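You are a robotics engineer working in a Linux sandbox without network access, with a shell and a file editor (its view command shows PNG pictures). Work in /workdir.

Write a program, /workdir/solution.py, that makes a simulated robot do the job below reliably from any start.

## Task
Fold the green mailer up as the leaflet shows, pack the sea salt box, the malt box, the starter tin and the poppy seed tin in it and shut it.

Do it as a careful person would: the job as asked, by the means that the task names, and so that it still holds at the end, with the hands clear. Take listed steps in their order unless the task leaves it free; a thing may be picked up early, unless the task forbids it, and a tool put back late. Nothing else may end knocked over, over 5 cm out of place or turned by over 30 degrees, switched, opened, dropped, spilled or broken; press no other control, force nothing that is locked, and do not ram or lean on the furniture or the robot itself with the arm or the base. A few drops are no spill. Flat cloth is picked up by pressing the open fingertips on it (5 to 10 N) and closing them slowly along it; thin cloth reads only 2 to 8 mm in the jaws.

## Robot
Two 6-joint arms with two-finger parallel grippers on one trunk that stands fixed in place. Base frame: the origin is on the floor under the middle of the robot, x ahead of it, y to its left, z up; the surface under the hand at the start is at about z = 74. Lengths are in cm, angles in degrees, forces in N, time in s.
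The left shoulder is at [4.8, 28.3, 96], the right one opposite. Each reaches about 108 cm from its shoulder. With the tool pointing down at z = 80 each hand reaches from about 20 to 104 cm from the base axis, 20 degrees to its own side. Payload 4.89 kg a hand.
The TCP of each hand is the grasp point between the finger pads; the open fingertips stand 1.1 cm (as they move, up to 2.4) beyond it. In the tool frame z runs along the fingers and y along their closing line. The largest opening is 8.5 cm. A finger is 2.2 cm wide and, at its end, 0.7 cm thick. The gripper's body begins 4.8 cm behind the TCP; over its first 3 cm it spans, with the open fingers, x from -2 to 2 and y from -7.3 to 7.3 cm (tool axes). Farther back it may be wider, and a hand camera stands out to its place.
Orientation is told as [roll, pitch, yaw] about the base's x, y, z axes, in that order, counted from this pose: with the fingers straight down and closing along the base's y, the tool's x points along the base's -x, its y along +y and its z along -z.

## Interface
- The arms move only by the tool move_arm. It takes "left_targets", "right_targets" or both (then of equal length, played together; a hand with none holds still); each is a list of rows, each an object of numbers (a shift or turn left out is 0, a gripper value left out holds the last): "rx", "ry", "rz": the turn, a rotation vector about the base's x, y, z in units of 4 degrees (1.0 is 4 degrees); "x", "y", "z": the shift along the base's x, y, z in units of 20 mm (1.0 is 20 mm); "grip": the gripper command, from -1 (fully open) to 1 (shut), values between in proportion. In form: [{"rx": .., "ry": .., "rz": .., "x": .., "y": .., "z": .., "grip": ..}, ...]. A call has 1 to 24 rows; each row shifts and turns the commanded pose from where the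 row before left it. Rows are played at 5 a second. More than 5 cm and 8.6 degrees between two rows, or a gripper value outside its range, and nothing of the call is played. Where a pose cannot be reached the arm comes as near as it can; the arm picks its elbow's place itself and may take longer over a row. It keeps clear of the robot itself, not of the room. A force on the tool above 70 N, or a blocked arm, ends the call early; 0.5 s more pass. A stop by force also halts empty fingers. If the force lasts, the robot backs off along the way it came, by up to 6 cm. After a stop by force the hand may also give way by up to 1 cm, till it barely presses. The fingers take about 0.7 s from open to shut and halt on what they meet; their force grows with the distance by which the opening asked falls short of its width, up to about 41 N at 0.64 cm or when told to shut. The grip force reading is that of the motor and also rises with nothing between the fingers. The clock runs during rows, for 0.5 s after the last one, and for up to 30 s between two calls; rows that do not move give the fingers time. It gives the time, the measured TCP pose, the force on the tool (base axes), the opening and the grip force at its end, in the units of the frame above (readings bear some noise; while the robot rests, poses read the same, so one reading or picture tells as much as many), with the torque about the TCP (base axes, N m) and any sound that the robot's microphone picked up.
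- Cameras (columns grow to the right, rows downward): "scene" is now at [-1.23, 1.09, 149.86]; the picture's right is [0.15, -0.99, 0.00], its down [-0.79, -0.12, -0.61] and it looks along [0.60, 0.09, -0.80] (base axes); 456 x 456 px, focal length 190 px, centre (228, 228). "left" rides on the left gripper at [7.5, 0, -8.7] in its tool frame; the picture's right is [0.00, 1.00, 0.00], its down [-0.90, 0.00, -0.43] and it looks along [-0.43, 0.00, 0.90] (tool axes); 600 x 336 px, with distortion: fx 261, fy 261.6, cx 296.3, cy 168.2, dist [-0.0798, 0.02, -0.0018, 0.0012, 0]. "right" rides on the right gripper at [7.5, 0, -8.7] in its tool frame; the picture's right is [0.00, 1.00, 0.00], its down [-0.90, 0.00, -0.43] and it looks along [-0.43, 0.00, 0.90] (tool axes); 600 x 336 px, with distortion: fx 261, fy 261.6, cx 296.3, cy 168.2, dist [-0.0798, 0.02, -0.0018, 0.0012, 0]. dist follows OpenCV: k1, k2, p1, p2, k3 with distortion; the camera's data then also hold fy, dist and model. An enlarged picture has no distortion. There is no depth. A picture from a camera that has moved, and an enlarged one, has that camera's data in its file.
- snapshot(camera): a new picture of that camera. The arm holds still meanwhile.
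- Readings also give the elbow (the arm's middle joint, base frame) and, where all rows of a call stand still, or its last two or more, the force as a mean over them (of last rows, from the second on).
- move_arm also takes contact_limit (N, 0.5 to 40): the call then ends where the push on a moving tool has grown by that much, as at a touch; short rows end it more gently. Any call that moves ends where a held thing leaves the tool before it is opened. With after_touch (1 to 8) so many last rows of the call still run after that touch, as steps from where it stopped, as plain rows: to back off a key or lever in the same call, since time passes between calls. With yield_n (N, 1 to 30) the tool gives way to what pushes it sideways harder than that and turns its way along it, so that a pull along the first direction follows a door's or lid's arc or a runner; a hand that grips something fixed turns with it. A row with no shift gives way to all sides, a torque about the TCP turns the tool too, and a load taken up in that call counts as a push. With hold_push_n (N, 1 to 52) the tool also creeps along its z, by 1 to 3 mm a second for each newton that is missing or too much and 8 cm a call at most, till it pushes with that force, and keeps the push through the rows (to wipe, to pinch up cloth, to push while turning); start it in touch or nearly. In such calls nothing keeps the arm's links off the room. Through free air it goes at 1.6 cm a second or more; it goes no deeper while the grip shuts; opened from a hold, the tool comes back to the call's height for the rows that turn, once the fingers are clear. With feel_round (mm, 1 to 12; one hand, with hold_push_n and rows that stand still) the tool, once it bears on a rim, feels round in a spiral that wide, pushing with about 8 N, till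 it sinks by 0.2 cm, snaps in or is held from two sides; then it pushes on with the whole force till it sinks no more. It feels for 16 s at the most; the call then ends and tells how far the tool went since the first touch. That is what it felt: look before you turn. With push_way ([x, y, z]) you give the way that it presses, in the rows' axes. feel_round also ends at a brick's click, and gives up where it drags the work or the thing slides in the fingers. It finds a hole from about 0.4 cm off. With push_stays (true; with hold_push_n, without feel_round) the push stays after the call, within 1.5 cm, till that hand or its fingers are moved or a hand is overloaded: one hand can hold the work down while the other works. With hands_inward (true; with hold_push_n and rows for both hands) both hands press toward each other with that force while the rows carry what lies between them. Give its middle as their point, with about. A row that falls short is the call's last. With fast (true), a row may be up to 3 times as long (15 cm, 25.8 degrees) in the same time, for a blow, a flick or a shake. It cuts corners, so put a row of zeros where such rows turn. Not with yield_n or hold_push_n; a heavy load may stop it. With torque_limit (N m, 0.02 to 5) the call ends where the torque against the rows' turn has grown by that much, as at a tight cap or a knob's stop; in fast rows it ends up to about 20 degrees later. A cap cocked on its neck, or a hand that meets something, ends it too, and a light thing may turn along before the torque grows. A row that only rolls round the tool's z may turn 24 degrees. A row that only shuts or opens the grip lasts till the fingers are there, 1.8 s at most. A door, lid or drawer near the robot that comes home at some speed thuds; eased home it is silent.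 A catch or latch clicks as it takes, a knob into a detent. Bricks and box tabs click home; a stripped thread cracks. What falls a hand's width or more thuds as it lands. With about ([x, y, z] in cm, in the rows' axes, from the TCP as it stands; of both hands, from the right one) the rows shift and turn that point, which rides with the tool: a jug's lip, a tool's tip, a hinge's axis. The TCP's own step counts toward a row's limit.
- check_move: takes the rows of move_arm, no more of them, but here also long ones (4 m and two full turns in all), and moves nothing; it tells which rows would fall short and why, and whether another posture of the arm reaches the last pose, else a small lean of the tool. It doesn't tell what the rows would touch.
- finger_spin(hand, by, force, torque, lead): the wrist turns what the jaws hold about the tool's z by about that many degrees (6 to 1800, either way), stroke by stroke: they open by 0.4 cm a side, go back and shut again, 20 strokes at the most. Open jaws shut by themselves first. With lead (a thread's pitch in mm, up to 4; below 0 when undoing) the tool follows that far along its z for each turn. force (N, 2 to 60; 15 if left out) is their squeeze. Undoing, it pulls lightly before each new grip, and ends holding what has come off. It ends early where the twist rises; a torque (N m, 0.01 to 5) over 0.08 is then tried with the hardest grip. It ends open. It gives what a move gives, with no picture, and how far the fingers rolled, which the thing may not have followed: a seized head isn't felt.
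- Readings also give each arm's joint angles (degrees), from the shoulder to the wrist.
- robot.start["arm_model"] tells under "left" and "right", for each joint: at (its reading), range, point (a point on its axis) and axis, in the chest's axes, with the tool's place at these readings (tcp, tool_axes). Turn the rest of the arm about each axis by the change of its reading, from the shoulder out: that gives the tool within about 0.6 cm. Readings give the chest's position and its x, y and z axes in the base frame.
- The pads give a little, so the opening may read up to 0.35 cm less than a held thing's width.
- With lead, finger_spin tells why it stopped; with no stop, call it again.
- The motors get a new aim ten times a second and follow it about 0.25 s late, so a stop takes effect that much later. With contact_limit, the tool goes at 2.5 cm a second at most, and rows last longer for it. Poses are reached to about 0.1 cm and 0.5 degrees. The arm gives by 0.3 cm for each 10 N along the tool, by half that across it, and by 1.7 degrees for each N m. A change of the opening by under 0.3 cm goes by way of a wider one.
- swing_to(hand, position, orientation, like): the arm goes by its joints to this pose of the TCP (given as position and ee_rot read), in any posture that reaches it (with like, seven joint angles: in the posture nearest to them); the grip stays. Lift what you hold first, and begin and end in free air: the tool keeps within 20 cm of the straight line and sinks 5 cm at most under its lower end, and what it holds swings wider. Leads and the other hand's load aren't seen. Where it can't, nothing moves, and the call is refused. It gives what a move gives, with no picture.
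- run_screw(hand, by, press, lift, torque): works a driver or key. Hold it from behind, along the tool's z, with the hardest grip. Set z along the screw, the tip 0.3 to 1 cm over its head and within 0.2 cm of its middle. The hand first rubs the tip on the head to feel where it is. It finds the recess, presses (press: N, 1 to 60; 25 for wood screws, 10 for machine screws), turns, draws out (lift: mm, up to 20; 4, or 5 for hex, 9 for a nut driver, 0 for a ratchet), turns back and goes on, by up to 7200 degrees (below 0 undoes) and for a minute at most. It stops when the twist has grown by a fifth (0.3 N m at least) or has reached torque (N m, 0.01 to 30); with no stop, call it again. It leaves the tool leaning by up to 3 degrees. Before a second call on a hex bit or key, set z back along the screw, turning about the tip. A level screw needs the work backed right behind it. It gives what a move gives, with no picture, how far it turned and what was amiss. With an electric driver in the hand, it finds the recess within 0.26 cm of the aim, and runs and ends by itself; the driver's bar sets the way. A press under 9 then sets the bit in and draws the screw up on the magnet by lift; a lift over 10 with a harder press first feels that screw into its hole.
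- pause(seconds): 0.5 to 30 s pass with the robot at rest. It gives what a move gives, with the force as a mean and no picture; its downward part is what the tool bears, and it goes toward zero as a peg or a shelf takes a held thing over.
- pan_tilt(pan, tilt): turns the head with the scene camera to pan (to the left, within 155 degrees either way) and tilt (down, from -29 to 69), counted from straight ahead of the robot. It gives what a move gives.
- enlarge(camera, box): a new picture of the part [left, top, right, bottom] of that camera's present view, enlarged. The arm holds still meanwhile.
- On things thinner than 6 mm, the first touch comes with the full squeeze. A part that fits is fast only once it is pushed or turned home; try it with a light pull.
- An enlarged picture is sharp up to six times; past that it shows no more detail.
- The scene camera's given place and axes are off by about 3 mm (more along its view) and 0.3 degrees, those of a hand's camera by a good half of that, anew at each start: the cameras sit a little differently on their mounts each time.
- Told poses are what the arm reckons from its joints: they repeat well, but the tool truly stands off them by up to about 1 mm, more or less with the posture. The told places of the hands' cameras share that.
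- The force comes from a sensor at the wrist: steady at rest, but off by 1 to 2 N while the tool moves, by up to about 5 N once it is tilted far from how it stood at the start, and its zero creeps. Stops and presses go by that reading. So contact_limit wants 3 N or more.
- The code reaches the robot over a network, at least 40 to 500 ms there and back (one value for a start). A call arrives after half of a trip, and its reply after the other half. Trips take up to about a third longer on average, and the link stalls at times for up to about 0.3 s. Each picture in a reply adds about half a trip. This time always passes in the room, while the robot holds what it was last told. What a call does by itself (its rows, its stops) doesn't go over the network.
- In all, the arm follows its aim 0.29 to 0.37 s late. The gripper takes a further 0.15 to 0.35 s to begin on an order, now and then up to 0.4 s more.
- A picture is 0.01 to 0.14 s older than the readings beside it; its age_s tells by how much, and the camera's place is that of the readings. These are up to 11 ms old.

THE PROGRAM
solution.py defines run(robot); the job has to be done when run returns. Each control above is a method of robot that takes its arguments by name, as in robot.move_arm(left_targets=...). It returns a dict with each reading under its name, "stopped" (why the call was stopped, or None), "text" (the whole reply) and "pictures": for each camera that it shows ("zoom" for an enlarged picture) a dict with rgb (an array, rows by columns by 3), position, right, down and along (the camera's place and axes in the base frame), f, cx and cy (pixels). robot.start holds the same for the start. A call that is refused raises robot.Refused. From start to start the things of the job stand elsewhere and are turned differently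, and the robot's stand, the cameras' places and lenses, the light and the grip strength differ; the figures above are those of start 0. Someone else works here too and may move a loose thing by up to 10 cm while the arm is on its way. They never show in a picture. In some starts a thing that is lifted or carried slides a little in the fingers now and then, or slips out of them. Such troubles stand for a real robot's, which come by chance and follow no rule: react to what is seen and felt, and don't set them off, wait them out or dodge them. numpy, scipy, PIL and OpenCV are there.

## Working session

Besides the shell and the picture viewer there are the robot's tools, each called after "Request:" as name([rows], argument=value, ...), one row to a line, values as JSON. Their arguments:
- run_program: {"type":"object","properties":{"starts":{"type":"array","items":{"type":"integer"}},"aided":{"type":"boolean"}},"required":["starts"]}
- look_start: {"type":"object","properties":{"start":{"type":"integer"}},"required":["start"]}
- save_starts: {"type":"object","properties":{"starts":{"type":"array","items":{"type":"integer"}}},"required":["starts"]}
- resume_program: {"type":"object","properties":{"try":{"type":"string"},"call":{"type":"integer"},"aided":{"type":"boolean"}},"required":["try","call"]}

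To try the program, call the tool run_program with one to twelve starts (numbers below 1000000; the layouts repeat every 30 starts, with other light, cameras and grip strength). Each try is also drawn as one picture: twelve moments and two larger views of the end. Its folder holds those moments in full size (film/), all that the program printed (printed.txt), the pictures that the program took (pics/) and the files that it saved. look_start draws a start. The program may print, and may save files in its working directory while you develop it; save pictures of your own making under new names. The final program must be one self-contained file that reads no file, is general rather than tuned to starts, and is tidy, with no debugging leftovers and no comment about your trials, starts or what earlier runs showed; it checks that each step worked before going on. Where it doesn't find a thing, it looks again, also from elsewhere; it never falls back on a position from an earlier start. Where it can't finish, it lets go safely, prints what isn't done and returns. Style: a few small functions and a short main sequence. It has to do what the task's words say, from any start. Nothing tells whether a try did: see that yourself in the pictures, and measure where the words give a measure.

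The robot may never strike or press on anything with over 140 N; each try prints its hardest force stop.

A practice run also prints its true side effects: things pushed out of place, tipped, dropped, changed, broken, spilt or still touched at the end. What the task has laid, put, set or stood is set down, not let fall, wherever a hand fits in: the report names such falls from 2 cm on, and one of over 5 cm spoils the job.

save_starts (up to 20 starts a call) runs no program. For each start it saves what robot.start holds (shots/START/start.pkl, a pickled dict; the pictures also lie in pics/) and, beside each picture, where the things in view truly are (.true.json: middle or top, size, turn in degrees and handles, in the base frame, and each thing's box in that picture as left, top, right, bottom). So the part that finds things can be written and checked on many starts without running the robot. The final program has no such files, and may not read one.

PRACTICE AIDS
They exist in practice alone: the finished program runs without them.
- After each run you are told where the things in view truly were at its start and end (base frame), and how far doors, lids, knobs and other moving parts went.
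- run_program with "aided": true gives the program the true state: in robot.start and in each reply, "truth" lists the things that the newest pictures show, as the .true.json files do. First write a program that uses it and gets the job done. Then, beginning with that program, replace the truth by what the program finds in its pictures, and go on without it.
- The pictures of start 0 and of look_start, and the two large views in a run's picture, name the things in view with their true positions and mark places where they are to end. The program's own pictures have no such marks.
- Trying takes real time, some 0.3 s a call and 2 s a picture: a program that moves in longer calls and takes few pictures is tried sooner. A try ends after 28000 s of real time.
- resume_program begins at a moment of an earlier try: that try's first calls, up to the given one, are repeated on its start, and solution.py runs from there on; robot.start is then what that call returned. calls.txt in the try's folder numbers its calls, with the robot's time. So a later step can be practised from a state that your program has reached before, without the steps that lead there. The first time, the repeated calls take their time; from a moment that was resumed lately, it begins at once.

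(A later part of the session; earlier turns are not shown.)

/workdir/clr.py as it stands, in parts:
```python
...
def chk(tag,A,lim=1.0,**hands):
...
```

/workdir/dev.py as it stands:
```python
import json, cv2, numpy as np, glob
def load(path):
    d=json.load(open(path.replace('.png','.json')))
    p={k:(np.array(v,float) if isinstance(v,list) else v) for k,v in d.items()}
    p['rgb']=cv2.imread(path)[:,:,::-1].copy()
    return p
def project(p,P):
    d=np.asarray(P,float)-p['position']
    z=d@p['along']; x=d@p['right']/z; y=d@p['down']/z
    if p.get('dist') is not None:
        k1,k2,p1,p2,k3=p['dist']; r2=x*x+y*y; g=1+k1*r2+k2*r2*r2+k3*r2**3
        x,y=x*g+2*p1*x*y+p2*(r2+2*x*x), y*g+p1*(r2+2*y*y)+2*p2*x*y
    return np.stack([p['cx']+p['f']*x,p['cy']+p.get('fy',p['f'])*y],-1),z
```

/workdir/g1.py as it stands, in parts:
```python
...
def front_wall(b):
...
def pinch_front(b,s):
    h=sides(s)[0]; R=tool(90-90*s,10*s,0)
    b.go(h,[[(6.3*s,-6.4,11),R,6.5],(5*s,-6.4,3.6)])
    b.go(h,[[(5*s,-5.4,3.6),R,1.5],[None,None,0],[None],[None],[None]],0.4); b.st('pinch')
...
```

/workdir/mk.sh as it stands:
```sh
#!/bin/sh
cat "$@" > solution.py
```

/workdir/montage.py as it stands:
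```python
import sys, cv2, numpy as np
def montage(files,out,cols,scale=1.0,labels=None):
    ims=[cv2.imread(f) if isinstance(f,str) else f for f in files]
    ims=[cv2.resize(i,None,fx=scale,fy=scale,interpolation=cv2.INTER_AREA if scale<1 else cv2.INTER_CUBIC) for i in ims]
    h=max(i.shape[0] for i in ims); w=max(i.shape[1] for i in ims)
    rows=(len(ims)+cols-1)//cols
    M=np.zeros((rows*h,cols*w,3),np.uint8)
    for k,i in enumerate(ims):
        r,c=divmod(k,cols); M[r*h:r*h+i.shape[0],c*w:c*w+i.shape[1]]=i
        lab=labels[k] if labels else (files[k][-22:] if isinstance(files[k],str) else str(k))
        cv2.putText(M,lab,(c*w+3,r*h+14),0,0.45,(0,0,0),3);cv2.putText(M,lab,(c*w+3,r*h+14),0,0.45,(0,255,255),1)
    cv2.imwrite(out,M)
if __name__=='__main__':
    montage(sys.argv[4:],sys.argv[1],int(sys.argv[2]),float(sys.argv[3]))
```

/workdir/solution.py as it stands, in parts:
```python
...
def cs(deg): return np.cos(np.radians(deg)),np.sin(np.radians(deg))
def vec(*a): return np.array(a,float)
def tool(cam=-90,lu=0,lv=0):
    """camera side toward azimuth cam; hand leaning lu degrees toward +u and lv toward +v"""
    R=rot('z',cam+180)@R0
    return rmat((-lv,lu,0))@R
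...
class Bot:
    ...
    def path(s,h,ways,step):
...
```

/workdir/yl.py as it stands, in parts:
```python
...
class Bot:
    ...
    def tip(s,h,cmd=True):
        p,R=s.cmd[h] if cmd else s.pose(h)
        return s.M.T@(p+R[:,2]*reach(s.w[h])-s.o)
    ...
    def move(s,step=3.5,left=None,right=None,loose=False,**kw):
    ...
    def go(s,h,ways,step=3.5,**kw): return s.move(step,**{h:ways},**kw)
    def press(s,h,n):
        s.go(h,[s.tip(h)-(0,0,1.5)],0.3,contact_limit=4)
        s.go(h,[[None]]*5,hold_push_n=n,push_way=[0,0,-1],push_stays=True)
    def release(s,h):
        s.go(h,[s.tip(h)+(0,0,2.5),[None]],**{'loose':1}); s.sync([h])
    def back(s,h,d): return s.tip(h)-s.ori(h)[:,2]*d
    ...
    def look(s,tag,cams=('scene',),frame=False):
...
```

```bash
cd /workdir; cat yl.py; cat g1.py; cat main.py
```

```text
import numpy as np, cv2
from scipy.spatial.transform import Rotation as Rot
R0=np.diag([-1.,1,-1])
HANDS=('left','right')
TABLE=74.0
def rot(axis,deg):
    a=np.array({'x':(1,0,0),'y':(0,1,0),'z':(0,0,1)}[axis] if isinstance(axis,str) else axis,float)
    return Rot.from_rotvec(a/np.linalg.norm(a)*np.radians(deg)).as_matrix()
def rvec(R): return np.degrees(Rot.from_matrix(R).as_rotvec())
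def rmat(v): return Rot.from_rotvec(np.radians(v)).as_matrix()
def wrap(a): return (a+180)%360-180
def cs(deg): return np.cos(np.radians(deg)),np.sin(np.radians(deg))
def vec(*a): return np.array(a,float)
def tool(cam=-90,lu=0,lv=0):
    """camera side toward azimuth cam; hand leaning lu degrees toward +u and lv toward +v"""
    R=rot('z',cam+180)@R0
    return rmat((-lv,lu,0))@R
def reach(w):
    s=-0.105+w/11.4
    return 2.39+5.7*(np.sqrt(1-s*s)-0.9945)
def against(q,n,R,gap=0.15):
    n=np.array(n,float)
    return np.array(q,float)+n*(gap+1.1*abs(R[:,0]@n)+0.7*abs(R[:,1]@n))
class Bot:
    def __init__(s,robot):
        s.r=robot; s.last=robot.start; s.cmd={}; s.w={h:min(8.5,max(0,round(robot.start[h+'_width'],1))) for h in HANDS}
        s.things={}; s.o=vec(0,0,TABLE); s.M=rot('z',-90); s.sync()
    def pose(s,h): return np.array(s.last[h+'_position'],float), Rot.from_euler('xyz',s.last[h+'_ee_rot'],degrees=True).as_matrix()@R0
    def sync(s,hs=HANDS):
        for h in hs: s.cmd[h]=s.pose(h)
    def force(s,h): return s.M.T@np.array(s.last[h+'_wrist_force'])
    def tip(s,h,cmd=True):
        p,R=s.cmd[h] if cmd else s.pose(h)
        return s.M.T@(p+R[:,2]*reach(s.w[h])-s.o)
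    def ori(s,h): return s.M.T@s.cmd[h][1]
    def path(s,h,ways,step):
        p,R,w=s.tip(h),s.ori(h),s.w[h]; out=[]
        for way in ways:
            q,Q,x=(list(way)+[None,None])[:3] if isinstance(way,list) else (way,None,None)
            q=p if q is None else np.array(q,float); Q=R if Q is None else Q; x=w if x is None else x
            t=rvec(Q@R.T); n=int(max(1,np.ceil(max(np.linalg.norm(q-p)/step,np.linalg.norm(t)/min(8,4*step+2),abs(x-w)/2.5)-1e-6)))
            out+=[(p+(q-p)*k/n,rmat(t*k/n)@R,w+(x-w)*k/n) for k in range(1,n+1)]
            p,R,w=q,Q,x
        return out
    def move(s,step=3.5,left=None,right=None,loose=False,**kw):
        paths={h:s.path(h,w,step) for h,w in (('left',left),('right',right)) if w}
        n=max(map(len,paths.values()))
        for i in range(0,n,24):
            args={}
            for h,P in paths.items():
                rows=args[h+'_targets']=[]
                for k in range(i,min(n,i+24)):
                    q,Q,w=P[min(k,len(P)-1)]; Q=s.M@Q; q=s.o+s.M@q-Q[:,2]*reach(w); p,R=s.cmd[h]
                    row=dict(zip(('x','y','z','rx','ry','rz'),map(float,[*(q-p)/2,*rvec(Q@R.T)/4])))
                    if abs(w-s.w[h])>1e-6: row['grip']=float(np.clip(1-w/4.25,-1,1))
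                    rows.append(row); s.cmd[h]=(q,Q); s.w[h]=w
            s.last=s.r.move_arm(**args,**kw)
            if s.last['stopped']: s.sync(); break
            if 'hold_push_n' not in kw and not loose and any(np.linalg.norm(s.pose(h)[0]-s.cmd[h][0])>1.0 for h in paths):
                print('SHORT',s.last['text'][:1500]); raise SystemExit
            if 'hold_push_n' in kw: s.sync(paths)
        return s.last['stopped']
    def go(s,h,ways,step=3.5,**kw): return s.move(step,**{h:ways},**kw)
    def press(s,h,n):
        s.go(h,[s.tip(h)-(0,0,1.5)],0.3,contact_limit=4)
        s.go(h,[[None]]*5,hold_push_n=n,push_way=[0,0,-1],push_stays=True)
    def release(s,h):
        s.go(h,[s.tip(h)+(0,0,2.5),[None]],**{'loose':1}); s.sync([h])
    def back(s,h,d): return s.tip(h)-s.ori(h)[:,2]*d
    # development aids
    def st(s,tag,hs=HANDS):
        o=[f"{tag} t={s.last['clock']}"]
        f=lambda a,n:' '.join(f'{x:.{n}f}' for x in a)
        for h in hs:
            e=s.tip(h,False)-s.tip(h)
            o.append(f"{h[0]}: [{f(s.tip(h,False),2)}] F[{f(s.force(h),1)}] w{s.last[h+'_width']:.1f}"+(f" ERR[{f(e,2)}]" if np.linalg.norm(e)>0.4 else ''))
        if s.last['stopped'] and 'as much as was asked' not in s.last['stopped']: o.append('STOP '+str(s.last['stopped'])[:250])
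        for l in s.last['text'].split('\n'):
            if 'sound' in l or 'heard' in l or 'click' in l: o.append(l)
        print(' | '.join(o))
    def look(s,tag,cams=('scene',),frame=False):
        seen={}
        for c in cams:
            if c=='scene':
                if not hasattr(s,'sc'): s.sc=(s.r.start.get('pictures') or {}).get('scene') or s.r.snapshot(camera='scene')['pictures']['scene']
                P=s.sc
                d=(s.o+s.M@[0,2,5] if s.things else vec(78,0,76))-P['position']; z=d@P['along']; x=P['cx']+P['f']*(d@P['right'])/z; y=P['cy']+P['f']*(d@P['down'])/z; w=P['f']*24/z
                r=s.r.enlarge(camera='scene',box=[int(x-w),int(y-w),int(x+w),int(y+w)])
            else: r=s.r.snapshot(camera=c)
            seen.update({t['name'].replace('green mailer ',''):t for t in r.get('truth',[])})
        s.things.update(seen)
        ab=lambda n:''.join(w[0] for w in n.split()).upper() if n not in('lid',) else 'LID'
        m=s.things['green mailer']
        print(f"  LOOK {tag}: {m['centre'] if frame else np.round(s.M.T@(np.array(m['centre'])-s.o),1)} yaw {m['yaw']} tilt {m['tilt']} ",' '.join(f"{ab(n)}={t['now']:.0f}" for n,t in sorted(seen.items()) if 'now' in t and abs(t['now'])>1.5))
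        if not frame and np.linalg.norm((np.array(m['centre'])-s.o)[:2])>1.5: raise SystemExit
        if frame: s.M=rot('z',m['yaw']); s.o=vec(*m['centre'][:2],TABLE)
ip=np.interp
def sides(s): return ('right','left') if s>0 else ('left','right')
def bpt(a,r=19.0,u=5.8):
    R=tool(ip(a,(10,90),(-90,0)),ip(a,(20,70,120,160),(54,48,15,10)),ip(a,(20,90,120,160),(0,12,15,5)))
    c,s=cs(a); return [against((u,5.4+r*c,0.15+r*s),(0,s,-c),R),R]
def back_wall(b):
    pt=bpt
    R=pt(0)[1]
    b.move(left=[[(-3,-11.2,6),tool(-90,-10,0),0],(-3,-11.2,1)],right=[[(14,23.7,8),R,0],(11,23.7,2.4)])
    b.go('left',[against((-3,-11.2,-0.5),(0,0,1),b.ori('left'),0)],0.3); b.look('seesaw')
    b.go('right',[(5.8,23.7,2.4)],2)
    b.go('left',[(-3,-11.2,1),(-3,-11,5),[(-1,-0.5,6),tool(-90,0,-38),8],(-1,-0.5,2.6)],2)
    b.press('left',14); b.look('held')
    b.go('right',[pt(a) for a in range(15,116,5)],2); b.look(115)
    b.go('right',[pt(a) for a in range(105,44,-10)],2); b.look('rel')
    b.release('left')
    b.go('left',[[(-17.5,0,4),tool(180,-30,0),6.5],(-17.5,0,1.9)]); b.press('left',18); b.look('side hold',frame=True)
    b.go('right',[pt(a,u=ip(a,(100,120),(5.8,0))) for a in range(45,126,5)]+[pt(122,5.2,0),pt(135,5.2,0)],2); b.look(135,('left','right'))
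    b.go('right',[pt(a,5.2,0) for a in range(140,171,5)],0.25,contact_limit=8); b.st('touch'); b.look('touch',('left','right'))
    crease_back(b,pt)
def crease_back(b,pt):
    b.go('right',[b.tip('right')+(0,-0.5,-1.3)],0.25,loose=True)
    for k in range(12):
        _,v,z=b.tip('right',False); a=np.degrees(np.arctan2(z-0.15,v-5.3)+np.arcsin(0.46/np.hypot(z-0.15,v-5.3)))
        print(f'{a:.1f}:{np.linalg.norm(b.force("right")):.0f}N',end=' ')
        if a>158: break
        b.go('right',[b.tip('right')+(0,-0.1,-0.28),[None]],0.15,loose=True)
    b.st('crease'); b.look('crease',('left','right'))
    b.go('right',[pt(a,5.2,0) for a in range(150,119,-10)]+[pt(120,19,0),pt(100),pt(85),pt(70)],2); b.look('rel')
    b.go('right',[b.tip('right')+(14,0,0)])
def front_wall(b):
    def pt(a,r=4.8):
        R=tool(-90,10,ip(a,(60,120),(-30,-15)))
        c,s=cs(a); return [vec(-6,-5.4-r*c-0.15*s,0.15+r*s-0.15*c)+R[:,0]*1.1,R]
    b.go('right',[(21,-5,12),[(-6,-15,6),pt(0)[1]],(-6,-15,-2)])
    b.go('right',[pt(-20,5)]+[pt(a) for a in range(-10,116,10)]+[pt(115)],1.5); b.look(115)
    b.go('right',[pt(a) for a in range(105,44,-10)],1.5)
    b.go('right',[b.tip('right')+(0,-2,4),(6,-8,12)])
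    pinch_front(b,1); b.release('left')
    b.go('left',[b.back('left',8)])
    b.go('right',[b.tip('right')+(0,6,0)],1); b.look('shift',frame=True)
def pinch_front(b,s):
    h=sides(s)[0]; R=tool(90-90*s,10*s,0)
    b.go(h,[[(6.3*s,-6.4,11),R,6.5],(5*s,-6.4,3.6)])
    b.go(h,[[(5*s,-5.4,3.6),R,1.5],[None,None,0],[None],[None],[None]],0.4); b.st('pinch')
def ear(b,s,e):
    h=sides(s)[0]
    def pt(a):
        c,n=cs(a); R=tool(-90,45*s,e*ip(a,(0,70,160),(10,0,-15)))
        return [against((s*(9+3.5*c),e*(5.45-3.5*n)+(0.3 if e>0 else 0),2.0),(s*n,e*c,0),R),R,0]
    a0=-70 if e>0 else -25
    q,R,_=pt(a0)
    b.go(h,[[q+(7*s,0,5),R,0],q+(5*s,0,0),q])
    b.go(h,[pt(a) for a in range(a0+10,166,10)],1.5); b.look('ear')
    b.go(h,[pt(a) for a in range(155,64,-15)],1.5)
    b.go(h,[b.tip(h)+(7*s,0,3)]); b.look('rel')
def jaws(s,inner,outer,lv=-10):
    (a,y),(c,z)=inner,outer
    R=rot('x',-lv)@tool(-90,s*np.degrees(np.arctan2(y-z,c-a)))
    return [vec(s*(a+c)/2,0,(y+z)/2),R,np.hypot(c-a,y-z)-0.7]
def cpt(s,a):
    c,n=cs(a); R=tool(-90,s*ip(a,(0,90),(45,40)),ip(a,(30,90),(0,-10)))
    return [against((s*(9.33+11.2*c),0,0.15+11.2*n),(s*n,0,-c),R),R,0]
def side_up(b,s):
    h,g=sides(s); R=tool(-90,45*s,0)
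    q,Q=b.tip(g),b.ori(g); T=rot('y',-7*s); p=vec(-22*s,0,0)
    b.move(1.5,**{g:[[p+T@(q-p),T@Q]],h:[[(27*s,0,6),R,0]]})
    b.go(h,[(26*s,0,1.0),(20.5*s,0,1.0)],1.5)
    b.go(g,[[q,Q]],0.7)
    b.go(h,[cpt(s,a) for a in (10,20,30,40,50,60,70,80,90,95)],2); b.look(95)
def roll(b,s):
    h,g=sides(s)
    for tag,i,o in ((30,(7.3,11.15),(11.3,7.8)),(60,(5.3,9.55),(10.0,5.5)),(90,(4.3,7.05),(9.85,4.2)),(120,(4.5,4.5),(9.85,2.9)),(150,(5.9,2.45),(9.85,2.1)),(170,(7.4,2.0),(9.85,2.0)),(180,(8.15,2.0),(9.85,2.0))):
        b.go(h,[jaws(s,i,o),[None]],0.6)
        if tag>30: b.st(tag); b.look(tag)
    b.go(h,[[None,None,0],[None],[None],[None]]); b.st('shut'); b.look('shut',('scene',h))
def run(robot):
    b=Bot(robot); b.o=vec(67.0,0.3,74); b.M=rot('z',-88); b.w['left']=6.5; b.w['right']=0; b.things={'x':1}
    b.go('right',[b.tip('right')+(14,0,0)])
    front_wall(b); ear(b,-1,1); ear(b,-1,-1); side_up(b,-1); roll(b,-1)
    b.go('left',[b.tip('left')-(0,0,0.9),[None],[None]],0.15,loose=True); b.st('down'); b.look('down')
    b.go('left',[b.tip('left')+(0,0,0.9),[None,None,3],[None],[None],[None]],loose=True); b.st('open'); b.look('open')
```

```bash
cd /workdir; cat clr.py; cat kin.py | head -80; cat ov.py
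```

```text
import numpy as np, cv2
from yl import *
def mir(P): return [(-u,v) for u,v in P]
def sym(P): return P+mir(P)[::-1]
PAN={'base':(None,None,None,sym([(9.33,-5.4),(9.33,5.4)])),
 'FW':('base',(0,-5.4),(-1,0),sym([(9.1,-5.4),(9.1,-11.5)])),
 'BW':('base',(0,5.4),(1,0),sym([(9.1,5.4),(9.1,11.5)])),
 'LID':('BW',(0,11.5),(1,0),sym([(8.2,11.5),(8.2,21.95)])),
 'TF':('LID',(0,21.95),(1,0),sym([(7.7,21.95),(7.7,25.5),(7.1,26.9),(5.7,27.5)]))}
for s,k in ((1,'R'),(-1,'L')):
    f=(lambda P:P) if s>0 else mir
    ear=[(9,5.7),(14,5.7),(14,9.8),(11.7,11.2),(9,11.3)]
    PAN[k+'BE']=('BW',(9*s,0),(0,-s),f(ear)); PAN[k+'FE']=('FW',(9*s,0),(0,-s),f([(u,-v) for u,v in ear]))
    PAN[k+'LW']=('LID',(8.2*s,0),(0,-s),f([(8.2,11.8),(9,11.85),(10,12.2),(11,13),(12,14.1),(13.4,16.2),(13.4,19.7),(8.2,21.4)]))
    PAN[k+'OW']=('base',(9.33*s,0),(0,-s),f([(9.33,-5.55),(15.42,-5.55),(15.42,5.55),(9.33,5.55)]))
    PAN[k+'WT']=(k+'OW',(15.42*s,0),(0,-s),f([(15.42,-5.55),(16.1,-5.55),(16.1,5.55),(15.42,5.55)]))
    PAN[k+'IW']=(k+'WT',(16.1*s,0),(0,-s),f([(16.1,-5.1),(22.2,-4.85),(22.2,4.85),(16.1,5.1)]))
def samples(P,s=0.3):
    P=np.array(P,np.float32); out=[]
    for a,b in zip(P,np.roll(P,-1,0)): out+=list(np.linspace(a,b,int(np.linalg.norm(b-a)/0.15)+2))
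    for u in np.arange(P[:,0].min(),P[:,0].max(),s):
        for v in np.arange(P[:,1].min(),P[:,1].max(),s):
            if cv2.pointPolygonTest(P,(float(u),float(v)),False)>0: out.append((u,v))
    return np.c_[np.array(out),np.full(len(out),0.15)]
PTS={k:samples(v[3]) for k,v in PAN.items()}
def frames(A):
    T={}
    for k,(par,p,ax,_) in PAN.items():
        if par is None: T[k]=(np.eye(3),np.zeros(3)); continue
        R=rot((*ax,0),A.get(k,0)); p=vec(*p,0.15); Q,t=T[par]; T[k]=(Q@R,Q@(p-R@p)+t)
    return T
def parts(w):
    e=2.39-reach(w); B=[]; h=w/2
    for s in (1,-1):
        def add(n,x,y0,y1,d0,d1): B.append((n,vec(-x,min(s*y0,s*y1),-d1),vec(x,max(s*y0,s*y1),-d0)))
        add('pad'+'+-'[s<0],1.1,h,h+0.7,0,0.6); add('fing'+'+-'[s<0],1.1,h,h+1.25,0.6,4)
        for d in np.arange(3.8,10.5,0.5):
            add('link'+'+-'[s<0],1.6 if d<6 else 1.9,np.interp(d,(4,7.2-e),(h,min(h,1.5))) if d<7.2-e else 0,np.interp(d+0.25,(4.2,8.7-e),(2.6+h,6.1+h/4.25)),d,d+0.5)
    B+=[('block',vec(-5,-1.8,-14.4+e),vec(-3,1.8,-10.4+e)),('cam',vec(6,-1.3,-13.6+e),vec(9.3,1.3,-10.1+e)),('stalk',vec(3,-0.6,-15+e),vec(8,0.6,-12.5+e))]
    return B,[('body',3.7,10.5-e,21-e),('wrist',5,21-e,33-e)]
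def dist(P,pose):
    q,R,w=pose; L=(P-q)@R; B,C=parts(w); out={}
    for n,lo,hi in B:
        d=np.maximum(lo-L,L-hi); v=(np.linalg.norm(np.maximum(d,0),axis=1)+np.minimum(d.max(1),0)).min(); out[n]=min(out.get(n,99),v)
    for n,r,d0,d1 in C:
        d=np.c_[np.hypot(L[:,0],L[:,1])-r,np.maximum(L[:,2]+d0,-d1-L[:,2])]; out[n]=(np.linalg.norm(np.maximum(d,0),axis=1)+np.minimum(d.max(1),0)).min()
    return out
def hull(pose):
    q,R,w=pose; B,C=parts(w); P=[]
    for n,lo,hi in B: P+=[(n,(x,y,z)) for x in (lo[0],hi[0]) for y in (lo[1],hi[1]) for z in (lo[2],hi[2])]
    for n,r,d0,d1 in C: P+=[(n,(r*cs(a)[0],r*cs(a)[1],-d)) for a in range(0,360,30) for d in np.linspace(d0,d1,5)]
    return [n for n,_ in P],np.array([p for _,p in P])@R.T+q
def chk(tag,A,lim=1.0,**hands):
    T=frames(A); o=[]; hands={h:(np.array(p[0],float),p[1],p[2] if len(p)>2 and p[2] else 0) for h,p in hands.items()}
    for h,pose in hands.items():
        for k,(R,t) in T.items():
            d=dist(PTS[k]@R.T+t,pose); near=sorted((v-0.15,n) for n,v in d.items() if v-0.15<lim)
            tips=[x for x in near if x[1][:3] in('pad','fin')][:1]; rest=[x for x in near if x[1][:3] not in('pad','fin')][:1]
            o+=[f"{h}.{n}~{k} {v:.1f}" for v,n in tips+rest]
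        n,P=hull(pose); z=[(p[2],m) for m,p in zip(n,P) if m[:3] not in('pad','fin')]
        if min(z)[0]<2.3: o.append(f"{h}.{min(z)[1]} z={min(z)[0]:.1f}")
    if len(hands)==2:
        a,b=hands.values(); d=dist(hull(a)[1],b); m=min(d,key=d.get)
        if d[m]<4: o.append(f"hands {m} {d[m]:.1f}")
    print(tag,'|',', '.join(o))
import pickle,numpy as np
from yl import *
S=pickle.load(open('/workdir/shots/13/start.pkl','rb'))
class Arm:
    def __init__(s,h,S=S):
        m=S['arm_model'][h]; I=[0,1,3,4,5,6]
        s.at=np.array(m['at'])[I]; s.rng=np.array(m['range'])[I]; s.pt=np.array(m['point'])[I]+(0,0,96); s.ax=np.array(m['axis'])[I]
        s.p=np.array(m['tcp'])+(0,0,96); s.R=np.array(m['tool_axes']).T; s.q=s.at.copy()
    def fk(s,q):
        R=np.eye(3); t=np.zeros(3); P=[]; A=[]
        for p,a,d in zip(s.pt,s.ax,q-s.at):
            P.append(R@p+t); A.append(R@a); r=rot(a,d); t=R@(p-r@p)+t; R=R@r
        return R@s.p+t,R@s.R,np.array(P),np.array(A)
    def ik(s,p,R):
        q=s.q.copy()
        for i in range(60):
            x,Q,P,A=s.fk(q); e=np.r_[p-x,np.radians(rvec(R@Q.T))*30]
            if np.linalg.norm(e)<0.01: break
            J=np.c_[np.cross(A,x-P),A*30].T
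            d=np.degrees(J.T@np.linalg.solve(J@J.T+0.5*np.eye(6),e)); q=np.clip(q+d*min(1,10/abs(d).max()),*s.rng.T)
        s.q=q; s.P=P
        return np.linalg.norm(e)
class Mock:
    """dry run: kinematics only"""
    class Refused(Exception): pass
    def __init__(s):
        s.arm={h:Arm(h) for h in HANDS}; s.cmd={h:(a.p.copy(),a.R.copy()) for h,a in s.arm.items()}; s.w={h:8.5 for h in HANDS}; s.log={h:[] for h in HANDS}; s.start=s.reply(); s.hook=None
    def reply(s):
        r={'stopped':None,'text':'','clock':0}
        for h,(p,R) in s.cmd.items(): r.update({h+'_position':p,h+'_ee_rot':Rot.from_matrix(R@R0.T).as_euler('xyz',degrees=True),h+'_width':s.w[h],h+'_wrist_force':[0,0,0]})
        return r
    def move_arm(s,**kw):
        n=len(kw.get('left_targets') or kw.get('right_targets'))
        for i in range(n):
            for h in HANDS:
                if h+'_targets' not in kw: continue
                r=kw[h+'_targets'][i]; p,R=s.cmd[h]; d=2*vec(*[r.get(k,0) for k in 'xyz']); w=4*vec(*[r.get('r'+k,0) for k in 'xyz'])
                assert np.linalg.norm(d)<=5 and np.linalg.norm(w)<=8.6,(d,w)
                if 'contact_limit' in kw: d=d*0.5
                s.cmd[h]=(p+d,rmat(w)@R)
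                if 'grip' in r: s.w[h]=(1-r['grip'])*4.25
                e=s.arm[h].ik(*s.cmd[h]); s.log[h].append((e,*s.arm[h].q))
            if s.hook: s.hook()
        r=s.reply()
        if 'contact_limit' in kw: r['stopped']='as much as was asked'
        return r
    def pause(s,**kw): return s.reply()
    def report(s,tag):
        o=[]
        for h in HANDS:
            L=np.array(s.log[h]); s.log[h]=[]
            if not len(L): continue
            q=L[:,1:]; rng=s.arm[h].rng; w=[]
            if L[:,0].max()>0.1: w.append(f'ERR {L[:,0].max():.1f}')
            if q[:,2].min()<30: w.append(f'elbow {q[:,2].min():.0f}')
            if abs(q[:,4]).min()<25 or abs(q[:,4]).max()>155: w.append(f'j5 {q[:,4].min():.0f}..{q[:,4].max():.0f}')
            for j in (0,1,3,5):
                if (q[:,j]-rng[j,0]).min()<10 or (rng[j,1]-q[:,j]).min()<10: w.append(f'j{j} {q[:,j].min():.0f}..{q[:,j].max():.0f}')
            if w: o.append(h+': '+' '.join(w))
        if o: print(tag,o)
def dry(x,y=0,yaw=-90):
    m=Mock(); b=Bot(m); b.o=vec(x,y,74); b.M=rot('z',yaw)
    b.look=lambda tag,*a,**k:m.report(f'x={x} y={y} {tag}'); b.st=lambda tag,*a:m.report(f'x={x} y={y} {tag}')
    return m,b
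import sys,numpy as np,cv2
from clr import *
from dev import load,project
def overlay(png,o,yaw,A,out,scale=2,pts=(),crop=None):
    p=load(png); im=cv2.resize(cv2.imread(png),None,fx=scale,fy=scale,interpolation=cv2.INTER_CUBIC); M=rot('z',yaw); T=frames(A)
    for k,(R,t) in T.items():
        P=np.array(PAN[k][3],float); P=np.concatenate([np.linspace(a,b,6) for a,b in zip(P,np.roll(P,-1,0))]); P=np.c_[P,np.full(len(P),0.15)]
        uv,z=project(p,(P@R.T+t)@M.T+o)
        if (z>1).all() and abs(uv).max()<1500: cv2.polylines(im,[np.int32(np.round((uv+0.5)*scale*16-8))],True,(0,255,255),1,cv2.LINE_AA,4)
    for q in pts:
        uv,z=project(p,np.array([q])@M.T+o); cv2.circle(im,tuple(np.int32((uv[0]+0.5)*scale)),2,(0,0,255),-1)
    if crop: im=im[crop[1]*scale:crop[3]*scale,crop[0]*scale:crop[2]*scale]
    cv2.imwrite(out,im)
```

```bash
cd /workdir; ls runs | tail -30; ls runs/034_start13 runs/034_start13/pics; tail -20 runs/034_start13/calls.txt; ls v | head -50
```

```text
007_start13
008_start13
009_start13
010_start13
011_start13
012_start13
013_start13
014_start13
015_start13
016_start0
016_start13
017_start13
018_start13
019_start13
020_start13
021_start13
022_start13
023_start13
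024_start13
025_start13
026_start13
027_start13
028_start13
029_start13
030_start13
031_start13
032_start13
033_start13
034_start13
035_start13
runs/034_start13:
calls.txt
film
film.png
pics
printed.txt
solution.py

runs/034_start13/pics:
074_left.json
074_left.png
075_right.json
075_right.png
078_scene.json
078_scene.png
079_zoom.json
079_zoom.png
082_zoom.json
082_zoom.png
089_zoom.json
089_zoom.png
099_zoom.json
099_zoom.png
103_zoom.json
103_zoom.png
106_zoom.json
106_zoom.png
110_zoom.json
110_zoom.png
113_zoom.json
113_zoom.png
119_zoom.json
119_zoom.png
123_zoom.json
123_zoom.png
125_zoom.json
125_zoom.png
127_zoom.json
127_zoom.png
129_zoom.json
129_zoom.png
132_zoom.json
132_zoom.png
134_zoom.json
134_zoom.png
136_zoom.json
136_zoom.png
137_left.json
137_left.png
139_zoom.json
139_zoom.png
142_zoom.json
142_zoom.png
93 175.3 s move_arm
94 177.4 s move_arm
95 177.8 s enlarge
96 179.9 s move_arm
97 180.1 s enlarge
98 182.8 s move_arm
99 183.1 s enlarge
100 184.9 s move_arm
101 185.2 s enlarge
102 186.8 s move_arm
103 187.2 s enlarge
104 188.7 s move_arm
105 188.9 s enlarge
106 191.1 s move_arm
107 191.4 s enlarge
108 191.8 s snapshot
109 194.5 s move_arm
110 194.8 s enlarge
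111 197.6 s move_arm
112 197.9 s enlarge
a.png
b.png
m.png
m2.png
ortho_raw.png
r.png
t1.py
```

View /workdir/start0/pics/000_scene.png

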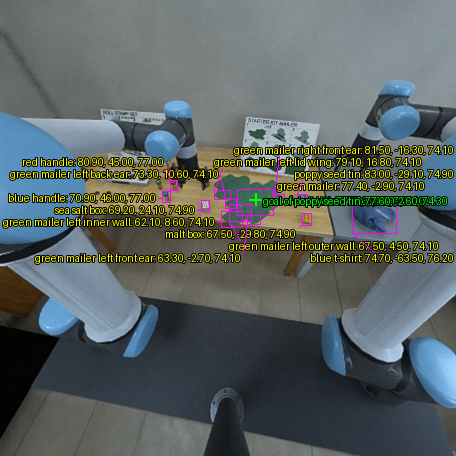

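```bash
cd /workdir; python montage.py v/m.png 3 1.0 runs/034_start13/pics/079_zoom.png runs/034_start13/pics/082_zoom.png runs/034_start13/pics/089_zoom.png runs/035_start13/pics/*zoom.png 2>&1 | tail -2; ls runs/035_start13/pics; cat runs/034_start13/printed.txt | head -30; ls runs/00*/pics | head -40
```

```text
080_zoom.json
080_zoom.png
085_scene.json
085_scene.png
086_zoom.json
086_zoom.png
145.2:15N 148.5:17N 151.0:17N 153.1:20N 156.9:20N 163.4:18N crease t=95.2 | l: [-17.14 1.09 0.78] F[0.5 -1.1 17.2] w6.7 | r: [0.04 0.76 1.98] F[0.6 -1.8 17.7] w0.0 ERR[0.03 0.11 0.66]
  LOOK crease: [-0.  -0.2  0.1] yaw -88.0 tilt 0  BW=162 LBE=-75 RBE=-75
  LOOK rel: [-0.  -0.2  0.2] yaw -88.0 tilt 0  LBE=-37 RBE=-37
  LOOK mid: [67.0, 0.3, 74.2] yaw -88.0 tilt 0  BW=96 LBE=-37
  LOOK 115: [1.9 5.3 0.2] yaw -103.0 tilt 0  BW=97 LBE=-30
pinch t=130.8 | l: [-3.94 1.41 0.65] F[0.4 -3.1 16.7] w0.0 | r: [4.94 -5.43 3.64] F[0.5 -1.0 -1.2] w0.0
  LOOK shift: [72.4, -1.4, 74.1] yaw -103.0 tilt 0  BW=93 LID=12 RBE=-37
  LOOK ear: [ 5.3 -2.3  0.1] yaw -82.0 tilt 0  BW=86 LBE=-30 LID=11
  LOOK rel: [ 5.3 -2.3  0.1] yaw -82.0 tilt 0  BW=86 LBE=-29 LID=11
  LOOK ear: [ 6.6 -2.3  0.2] yaw -78.0 tilt 0  BW=83 LBE=-29 LLW=2 LID=10
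  LOOK rel: [ 6.6 -2.3  0.1] yaw -78.0 tilt 0  BW=83 LBE=-31 LID=10
  LOOK 95: [ 6.6 -2.3  0.1] yaw -78.0 tilt 0  BW=83 LBE=-31 LID=10
60 t=177.4 | l: [-7.54 -0.09 7.53] F[-0.4 -0.4 -0.4] w5.6 | r: [4.23 -3.80 3.62] F[0.5 -0.7 -1.3] w0.0
  LOOK 60: [ 6.8 -2.3  0.1] yaw -76.0 tilt 0  BW=83 LBE=-31 LLW=2 LID=10
90 t=179.9 | l: [-7.00 -0.08 5.64] F[-0.6 0.1 -0.3] w5.6 | r: [4.23 -3.80 3.63] F[0.4 -1.7 -0.5] w0.0
  LOOK 90: [ 7.3 -1.6  0.1] yaw -69.0 tilt 0  BW=83 LBE=-31 LLW=2 LID=11
120 t=182.8 | l: [-7.10 -0.08 3.73] F[0.0 -0.5 0.0] w4.9 | r: [4.22 -3.79 3.62] F[0.7 -1.0 -1.2] w0.0
  LOOK 120: [ 7.8 -1.1  0.1] yaw -63.0 tilt 0  BW=83 LBE=-31 LID=11
150 t=184.9 | l: [-7.80 -0.03 2.29] F[-0.5 0.1 0.7] w3.3 | r: [4.22 -3.80 3.63] F[1.3 -1.1 -1.0] w0.0
  LOOK 150: [ 8.  -0.2  0.1] yaw -56.0 tilt 0  BW=84 LBE=-31 LLW=2 LID=11
170 t=186.8 | l: [-8.51 -0.05 2.05] F[0.1 0.1 -0.1] w1.8 | r: [4.22 -3.79 3.62] F[0.4 -1.0 -1.1] w0.0
  LOOK 170: [ 8.  -0.2  0.1] yaw -56.0 tilt 0  BW=84 LBE=-31 LID=11
180 t=188.7 | l: [-8.92 -0.06 2.01] F[0.1 0.0 -0.3] w0.9 | r: [4.22 -3.80 3.62] F[0.1 -1.2 -1.0] w0.0
  LOOK 180: [ 8.  -0.2  0.1] yaw -56.0 tilt 0  BW=84 LBE=-31 LID=11
shut t=191.1 | l: [-8.91 -0.06 2.06] F[0.2 0.0 -0.2] w0.0 | r: [4.22 -3.80 3.62] F[0.3 -0.9 -1.1] w0.0
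  LOOK shut: [ 8.  -0.2  0.1] yaw -56.0 tilt 0  BW=84 LBE=-31 LID=11
down t=194.5 | l: [-8.90 -0.06 1.16] F[0.1 0.3 0.2] w0.0 | r: [4.22 -3.80 3.62] F[0.6 -1.2 -0.8] w0.0
  LOOK down: [ 8.  -0.2  0.1] yaw -56.0 tilt 0  BW=84 LBE=-31 LID=11
open t=197.6 | l: [-8.89 -0.04 1.98] F[0.2 0.5 0.0] w3.0 | r: [4.22 -3.79 3.62] F[0.4 -0.9 -1.4] w0.0
  LOOK open: [ 8.  -0.2  0.1] yaw -56.0 tilt 0  BW=84 LBE=-31 LID=11
runs/003_start0/pics:
000_left.json
000_left.png
000_right.json
000_right.png
000_scene.json
000_scene.png
001_zoom.json
001_zoom.png
002_zoom.json
002_zoom.png
003_zoom.json
003_zoom.png
005_zoom.json
005_zoom.png
008_left.json
008_left.png
009_zoom.json
009_zoom.png

runs/004_start0/pics:
000_left.json
000_left.png
000_right.json
000_right.png
000_scene.json
000_scene.png
004_zoom.json
004_zoom.png
005_zoom.json
005_zoom.png
006_zoom.json
006_zoom.png
007_zoom.json
007_zoom.png
008_zoom.json
008_zoom.png
009_zoom.json
009_zoom.png
010_zoom.json
```

View /workdir/v/m.png

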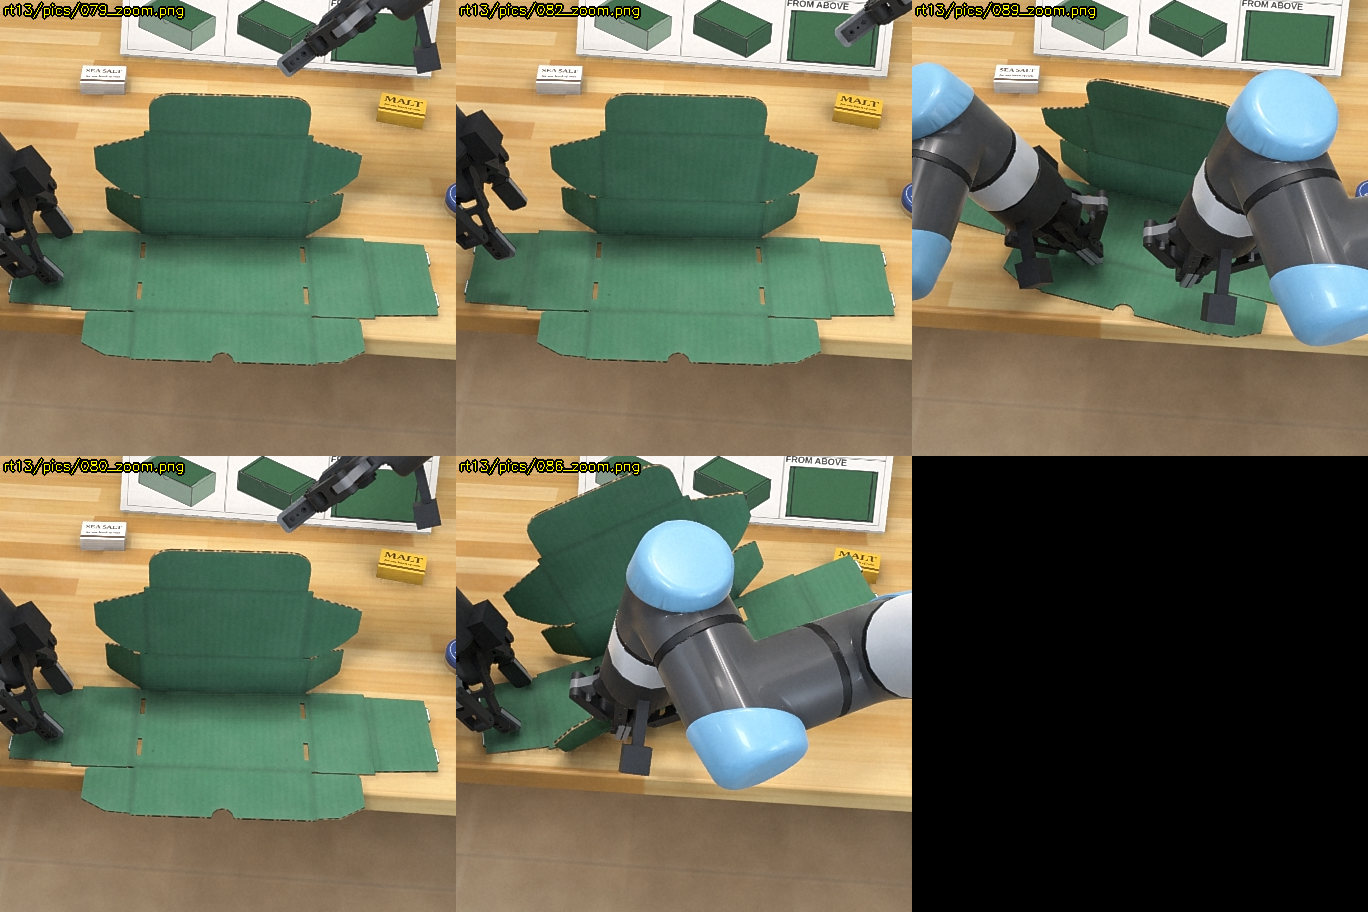

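```bash
cd /workdir; grep -n "def front_wall" -A14 runs/034_start13/solution.py; cat > v/t2.py <<'E'
import sys; sys.path.insert(0,'/workdir')
from clr import *
ip=np.interp
def pt(a,r=4.8,u=5):
    R=tool(-90,25,ip(a,(60,120),(-30,-15)))
    c,s=cs(a); return [vec(u,-5.4-r*c-0.15*s,0.15+r*s-0.15*c)+R[:,0]*1.1,R]
A={'BW':97,'LBE':-37,'RBE':-37}
for q,lu,lv in (((-4,1.3,0.3),-30,-12),((-4,0.5,0.3),-30,-12),((-5,0.3,0.3),-40,-12),((-5,0,0.3),-40,-10),((-7,0,0.3),-45,-10)):
  for a in (0,90,115):
    chk(f'{q} {lu} {lv} a={a}',dict(A,FW=a),1.5,l=(q,tool(-90,lu,lv)),r=pt(a))
E
python v/t2.py
```

```text
127:def front_wall(b):
128-    def pt(a,r=4.8):
129-        R=tool(-90,10,ip(a,(60,120),(-30,-15)))
130-        c,s=cs(a); return [vec(5,-5.4-r*c-0.15*s,0.15+r*s-0.15*c)+R[:,0]*1.1,R]
131-    b.move(left=[[(-17,0,8),tool(-90,-30,-12),0],(-4,1.3,6),(-4,1.3,1.9)],right=[(21,-5,12),[(5,-15,6),pt(0)[1]],(5,-15,-2)])
132-    b.press('left',16)
133-    b.go('right',[pt(-20,5)]+[pt(a) for a in range(-10,116,10)]+[pt(115)],1.5); b.look(115)
134-    b.go('right',[pt(a) for a in range(105,44,-10)],1.5)
135-    b.go('right',[b.tip('right')+(0,-2,4),(9,-8,12)])
136-    pinch_front(b,1); b.release('left')
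137-    b.go('left',[b.back('left',12),(-22,0,12)])
138-    b.go('right',[b.tip('right')+(0,6,0)],1); b.look('shift',frame=True)
139-def pinch_front(b,s):
140-    h=sides(s)[0]; R=tool(90-90*s,10*s,0)
141-    b.go(h,[[(6.3*s,-6.4,11),R,6.5],(5*s,-6.4,3.6)])
(-4, 1.3, 0.3) -30 -12 a=0 | l.pad+~base -0.4, l.block~LID -0.1, l.block~LLW -0.1, l.link+ z=1.9, r.fing-~FW -0.7, r.link- z=0.6
(-4, 1.3, 0.3) -30 -12 a=90 | l.pad+~base -0.4, l.cam~FW 1.4, l.block~LID -0.1, l.cam~LFE 1.3, l.block~LLW -0.1, l.link+ z=1.9, r.pad-~FW -0.0, r.link-~FW 1.2, r.link-~RFE 1.3
(-4, 1.3, 0.3) -30 -12 a=115 | l.pad+~base -0.4, l.link+~FW 0.6, l.block~LID -0.1, l.link+~LFE 0.7, l.block~LLW -0.1, l.link+ z=1.9, r.pad-~FW -0.1, r.link-~FW 1.5
(-4, 0.5, 0.3) -30 -12 a=0 | l.pad+~base -0.4, l.block~LID 0.7, l.block~LLW 0.7, l.link+ z=1.9, r.fing-~FW -0.7, r.link- z=0.6
(-4, 0.5, 0.3) -30 -12 a=90 | l.pad+~base -0.4, l.block~LID 0.7, l.block~LLW 0.7, l.link+ z=1.9, r.pad-~FW -0.0, r.link-~FW 1.2, r.link-~RFE 1.3
(-4, 0.5, 0.3) -30 -12 a=115 | l.pad+~base -0.4, l.link+~FW -0.1, l.block~LID 0.7, l.link+~LFE -0.1, l.block~LLW 0.7, l.link+ z=1.9, r.pad-~FW -0.1, r.link-~FW 1.5
(-5, 0.3, 0.3) -40 -12 a=0 | l.pad+~base -0.4, l.link+~base 0.9, l.block~LLW 0.9, l.link+~LOW 0.9, l.link+ z=1.2, r.fing-~FW -0.7, r.link- z=0.6
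(-5, 0.3, 0.3) -40 -12 a=90 | l.pad+~base -0.4, l.link+~base 0.9, l.body~LFE 0.9, l.block~LLW 0.9, l.link+~LOW 0.9, l.link+ z=1.2, r.pad-~FW -0.0, r.link-~FW 1.2, r.link-~RFE 1.3
(-5, 0.3, 0.3) -40 -12 a=115 | l.pad+~base -0.4, l.link+~base 0.9, l.link-~FW -0.3, l.link+~LFE -0.3, l.block~LLW 0.9, l.link+~LOW 0.9, l.link+ z=1.2, r.pad-~FW -0.1, r.link-~FW 1.5
(-5, 0, 0.3) -40 -10 a=0 | l.pad+~base -0.4, l.link+~base 0.9, l.block~LLW 0.9, l.link+~LOW 0.9, l.link+ z=1.2, r.fing-~FW -0.7, r.link- z=0.6
(-5, 0, 0.3) -40 -10 a=90 | l.pad+~base -0.4, l.link+~base 0.9, l.body~LFE 1.1, l.block~LLW 0.9, l.link+~LOW 0.9, l.link+ z=1.2, r.pad-~FW -0.0, r.link-~FW 1.2, r.link-~RFE 1.3
(-5, 0, 0.3) -40 -10 a=115 | l.pad+~base -0.4, l.link+~base 0.9, l.link-~FW -0.4, l.link+~LFE -0.4, l.block~LLW 0.9, l.link+~LOW 0.9, l.link+ z=1.2, r.pad-~FW -0.1, r.link-~FW 1.5
(-7, 0, 0.3) -45 -10 a=0 | l.pad+~base -0.4, l.block~LLW 1.1, l.fing+~LOW 0.3, l.link+~LOW 0.6, l.link+~LWT 1.1, l.link+~LIW 1.2, l.link+ z=0.9, r.fing-~FW -0.7, r.link- z=0.6
(-7, 0, 0.3) -45 -10 a=90 | l.pad+~base -0.4, l.block~LLW 1.1, l.fing+~LOW 0.3, l.link+~LOW 0.6, l.link+~LWT 1.1, l.link+~LIW 1.2, l.link+ z=0.9, r.pad-~FW -0.0, r.link-~FW 1.2, r.link-~RFE 1.3
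(-7, 0, 0.3) -45 -10 a=115 | l.pad+~base -0.4, l.link-~FW 0.1, l.link-~LFE -0.2, l.block~LLW 1.1, l.fing+~LOW 0.3, l.link+~LOW 0.6, l.link+~LWT 1.1, l.link+~LIW 1.2, l.link+ z=0.9, r.pad-~FW -0.1, r.link-~FW 1.5
```

```bash
cd /workdir; python - <<'E'
s=open('g1.py').read()
a=s.index('def front_wall'); b=s.index('def pinch_front')
s=s[:a]+'''def front_wall(b):
    def pt(a,r=4.8):
        R=tool(-90,10,ip(a,(60,120),(-30,-15)))
        c,s=cs(a); return [vec(5,-5.4-r*c-0.15*s,0.15+r*s-0.15*c)+R[:,0]*1.1,R]
    b.release('left')
    b.move(left=[(-17,-2,6),[(-15,-3,6),tool(-90,-25,-16),0],(-4,-2,4),(-4,0.8,1.9)],right=[(21,-5,12),[(5,-15,6),pt(0)[1]],(5,-15,-2)])
    b.press('left',16)
    b.go('right',[pt(-20,5)]+[pt(a) for a in range(-10,111,10)]+[pt(112)],1.5); b.look(112)
    b.go('right',[pt(a) for a in range(105,44,-10)],1.5)
    b.go('right',[b.tip('right')+(0,-2,4),(9,-8,12)])
    pinch_front(b,1); b.release('left')
    b.go('left',[b.tip('left')+(0,-1,0),b.back('left',9)+(-3,-1,0),(-22,-2,12)])
    b.go('right',[b.tip('right')+(0,6,0)],1); b.look('shift',frame=True)
'''+s[b:]
open('g1.py','w').write(s)
E
sh mk.sh yl.py g1.py main.py
```

```text
(no output)
```

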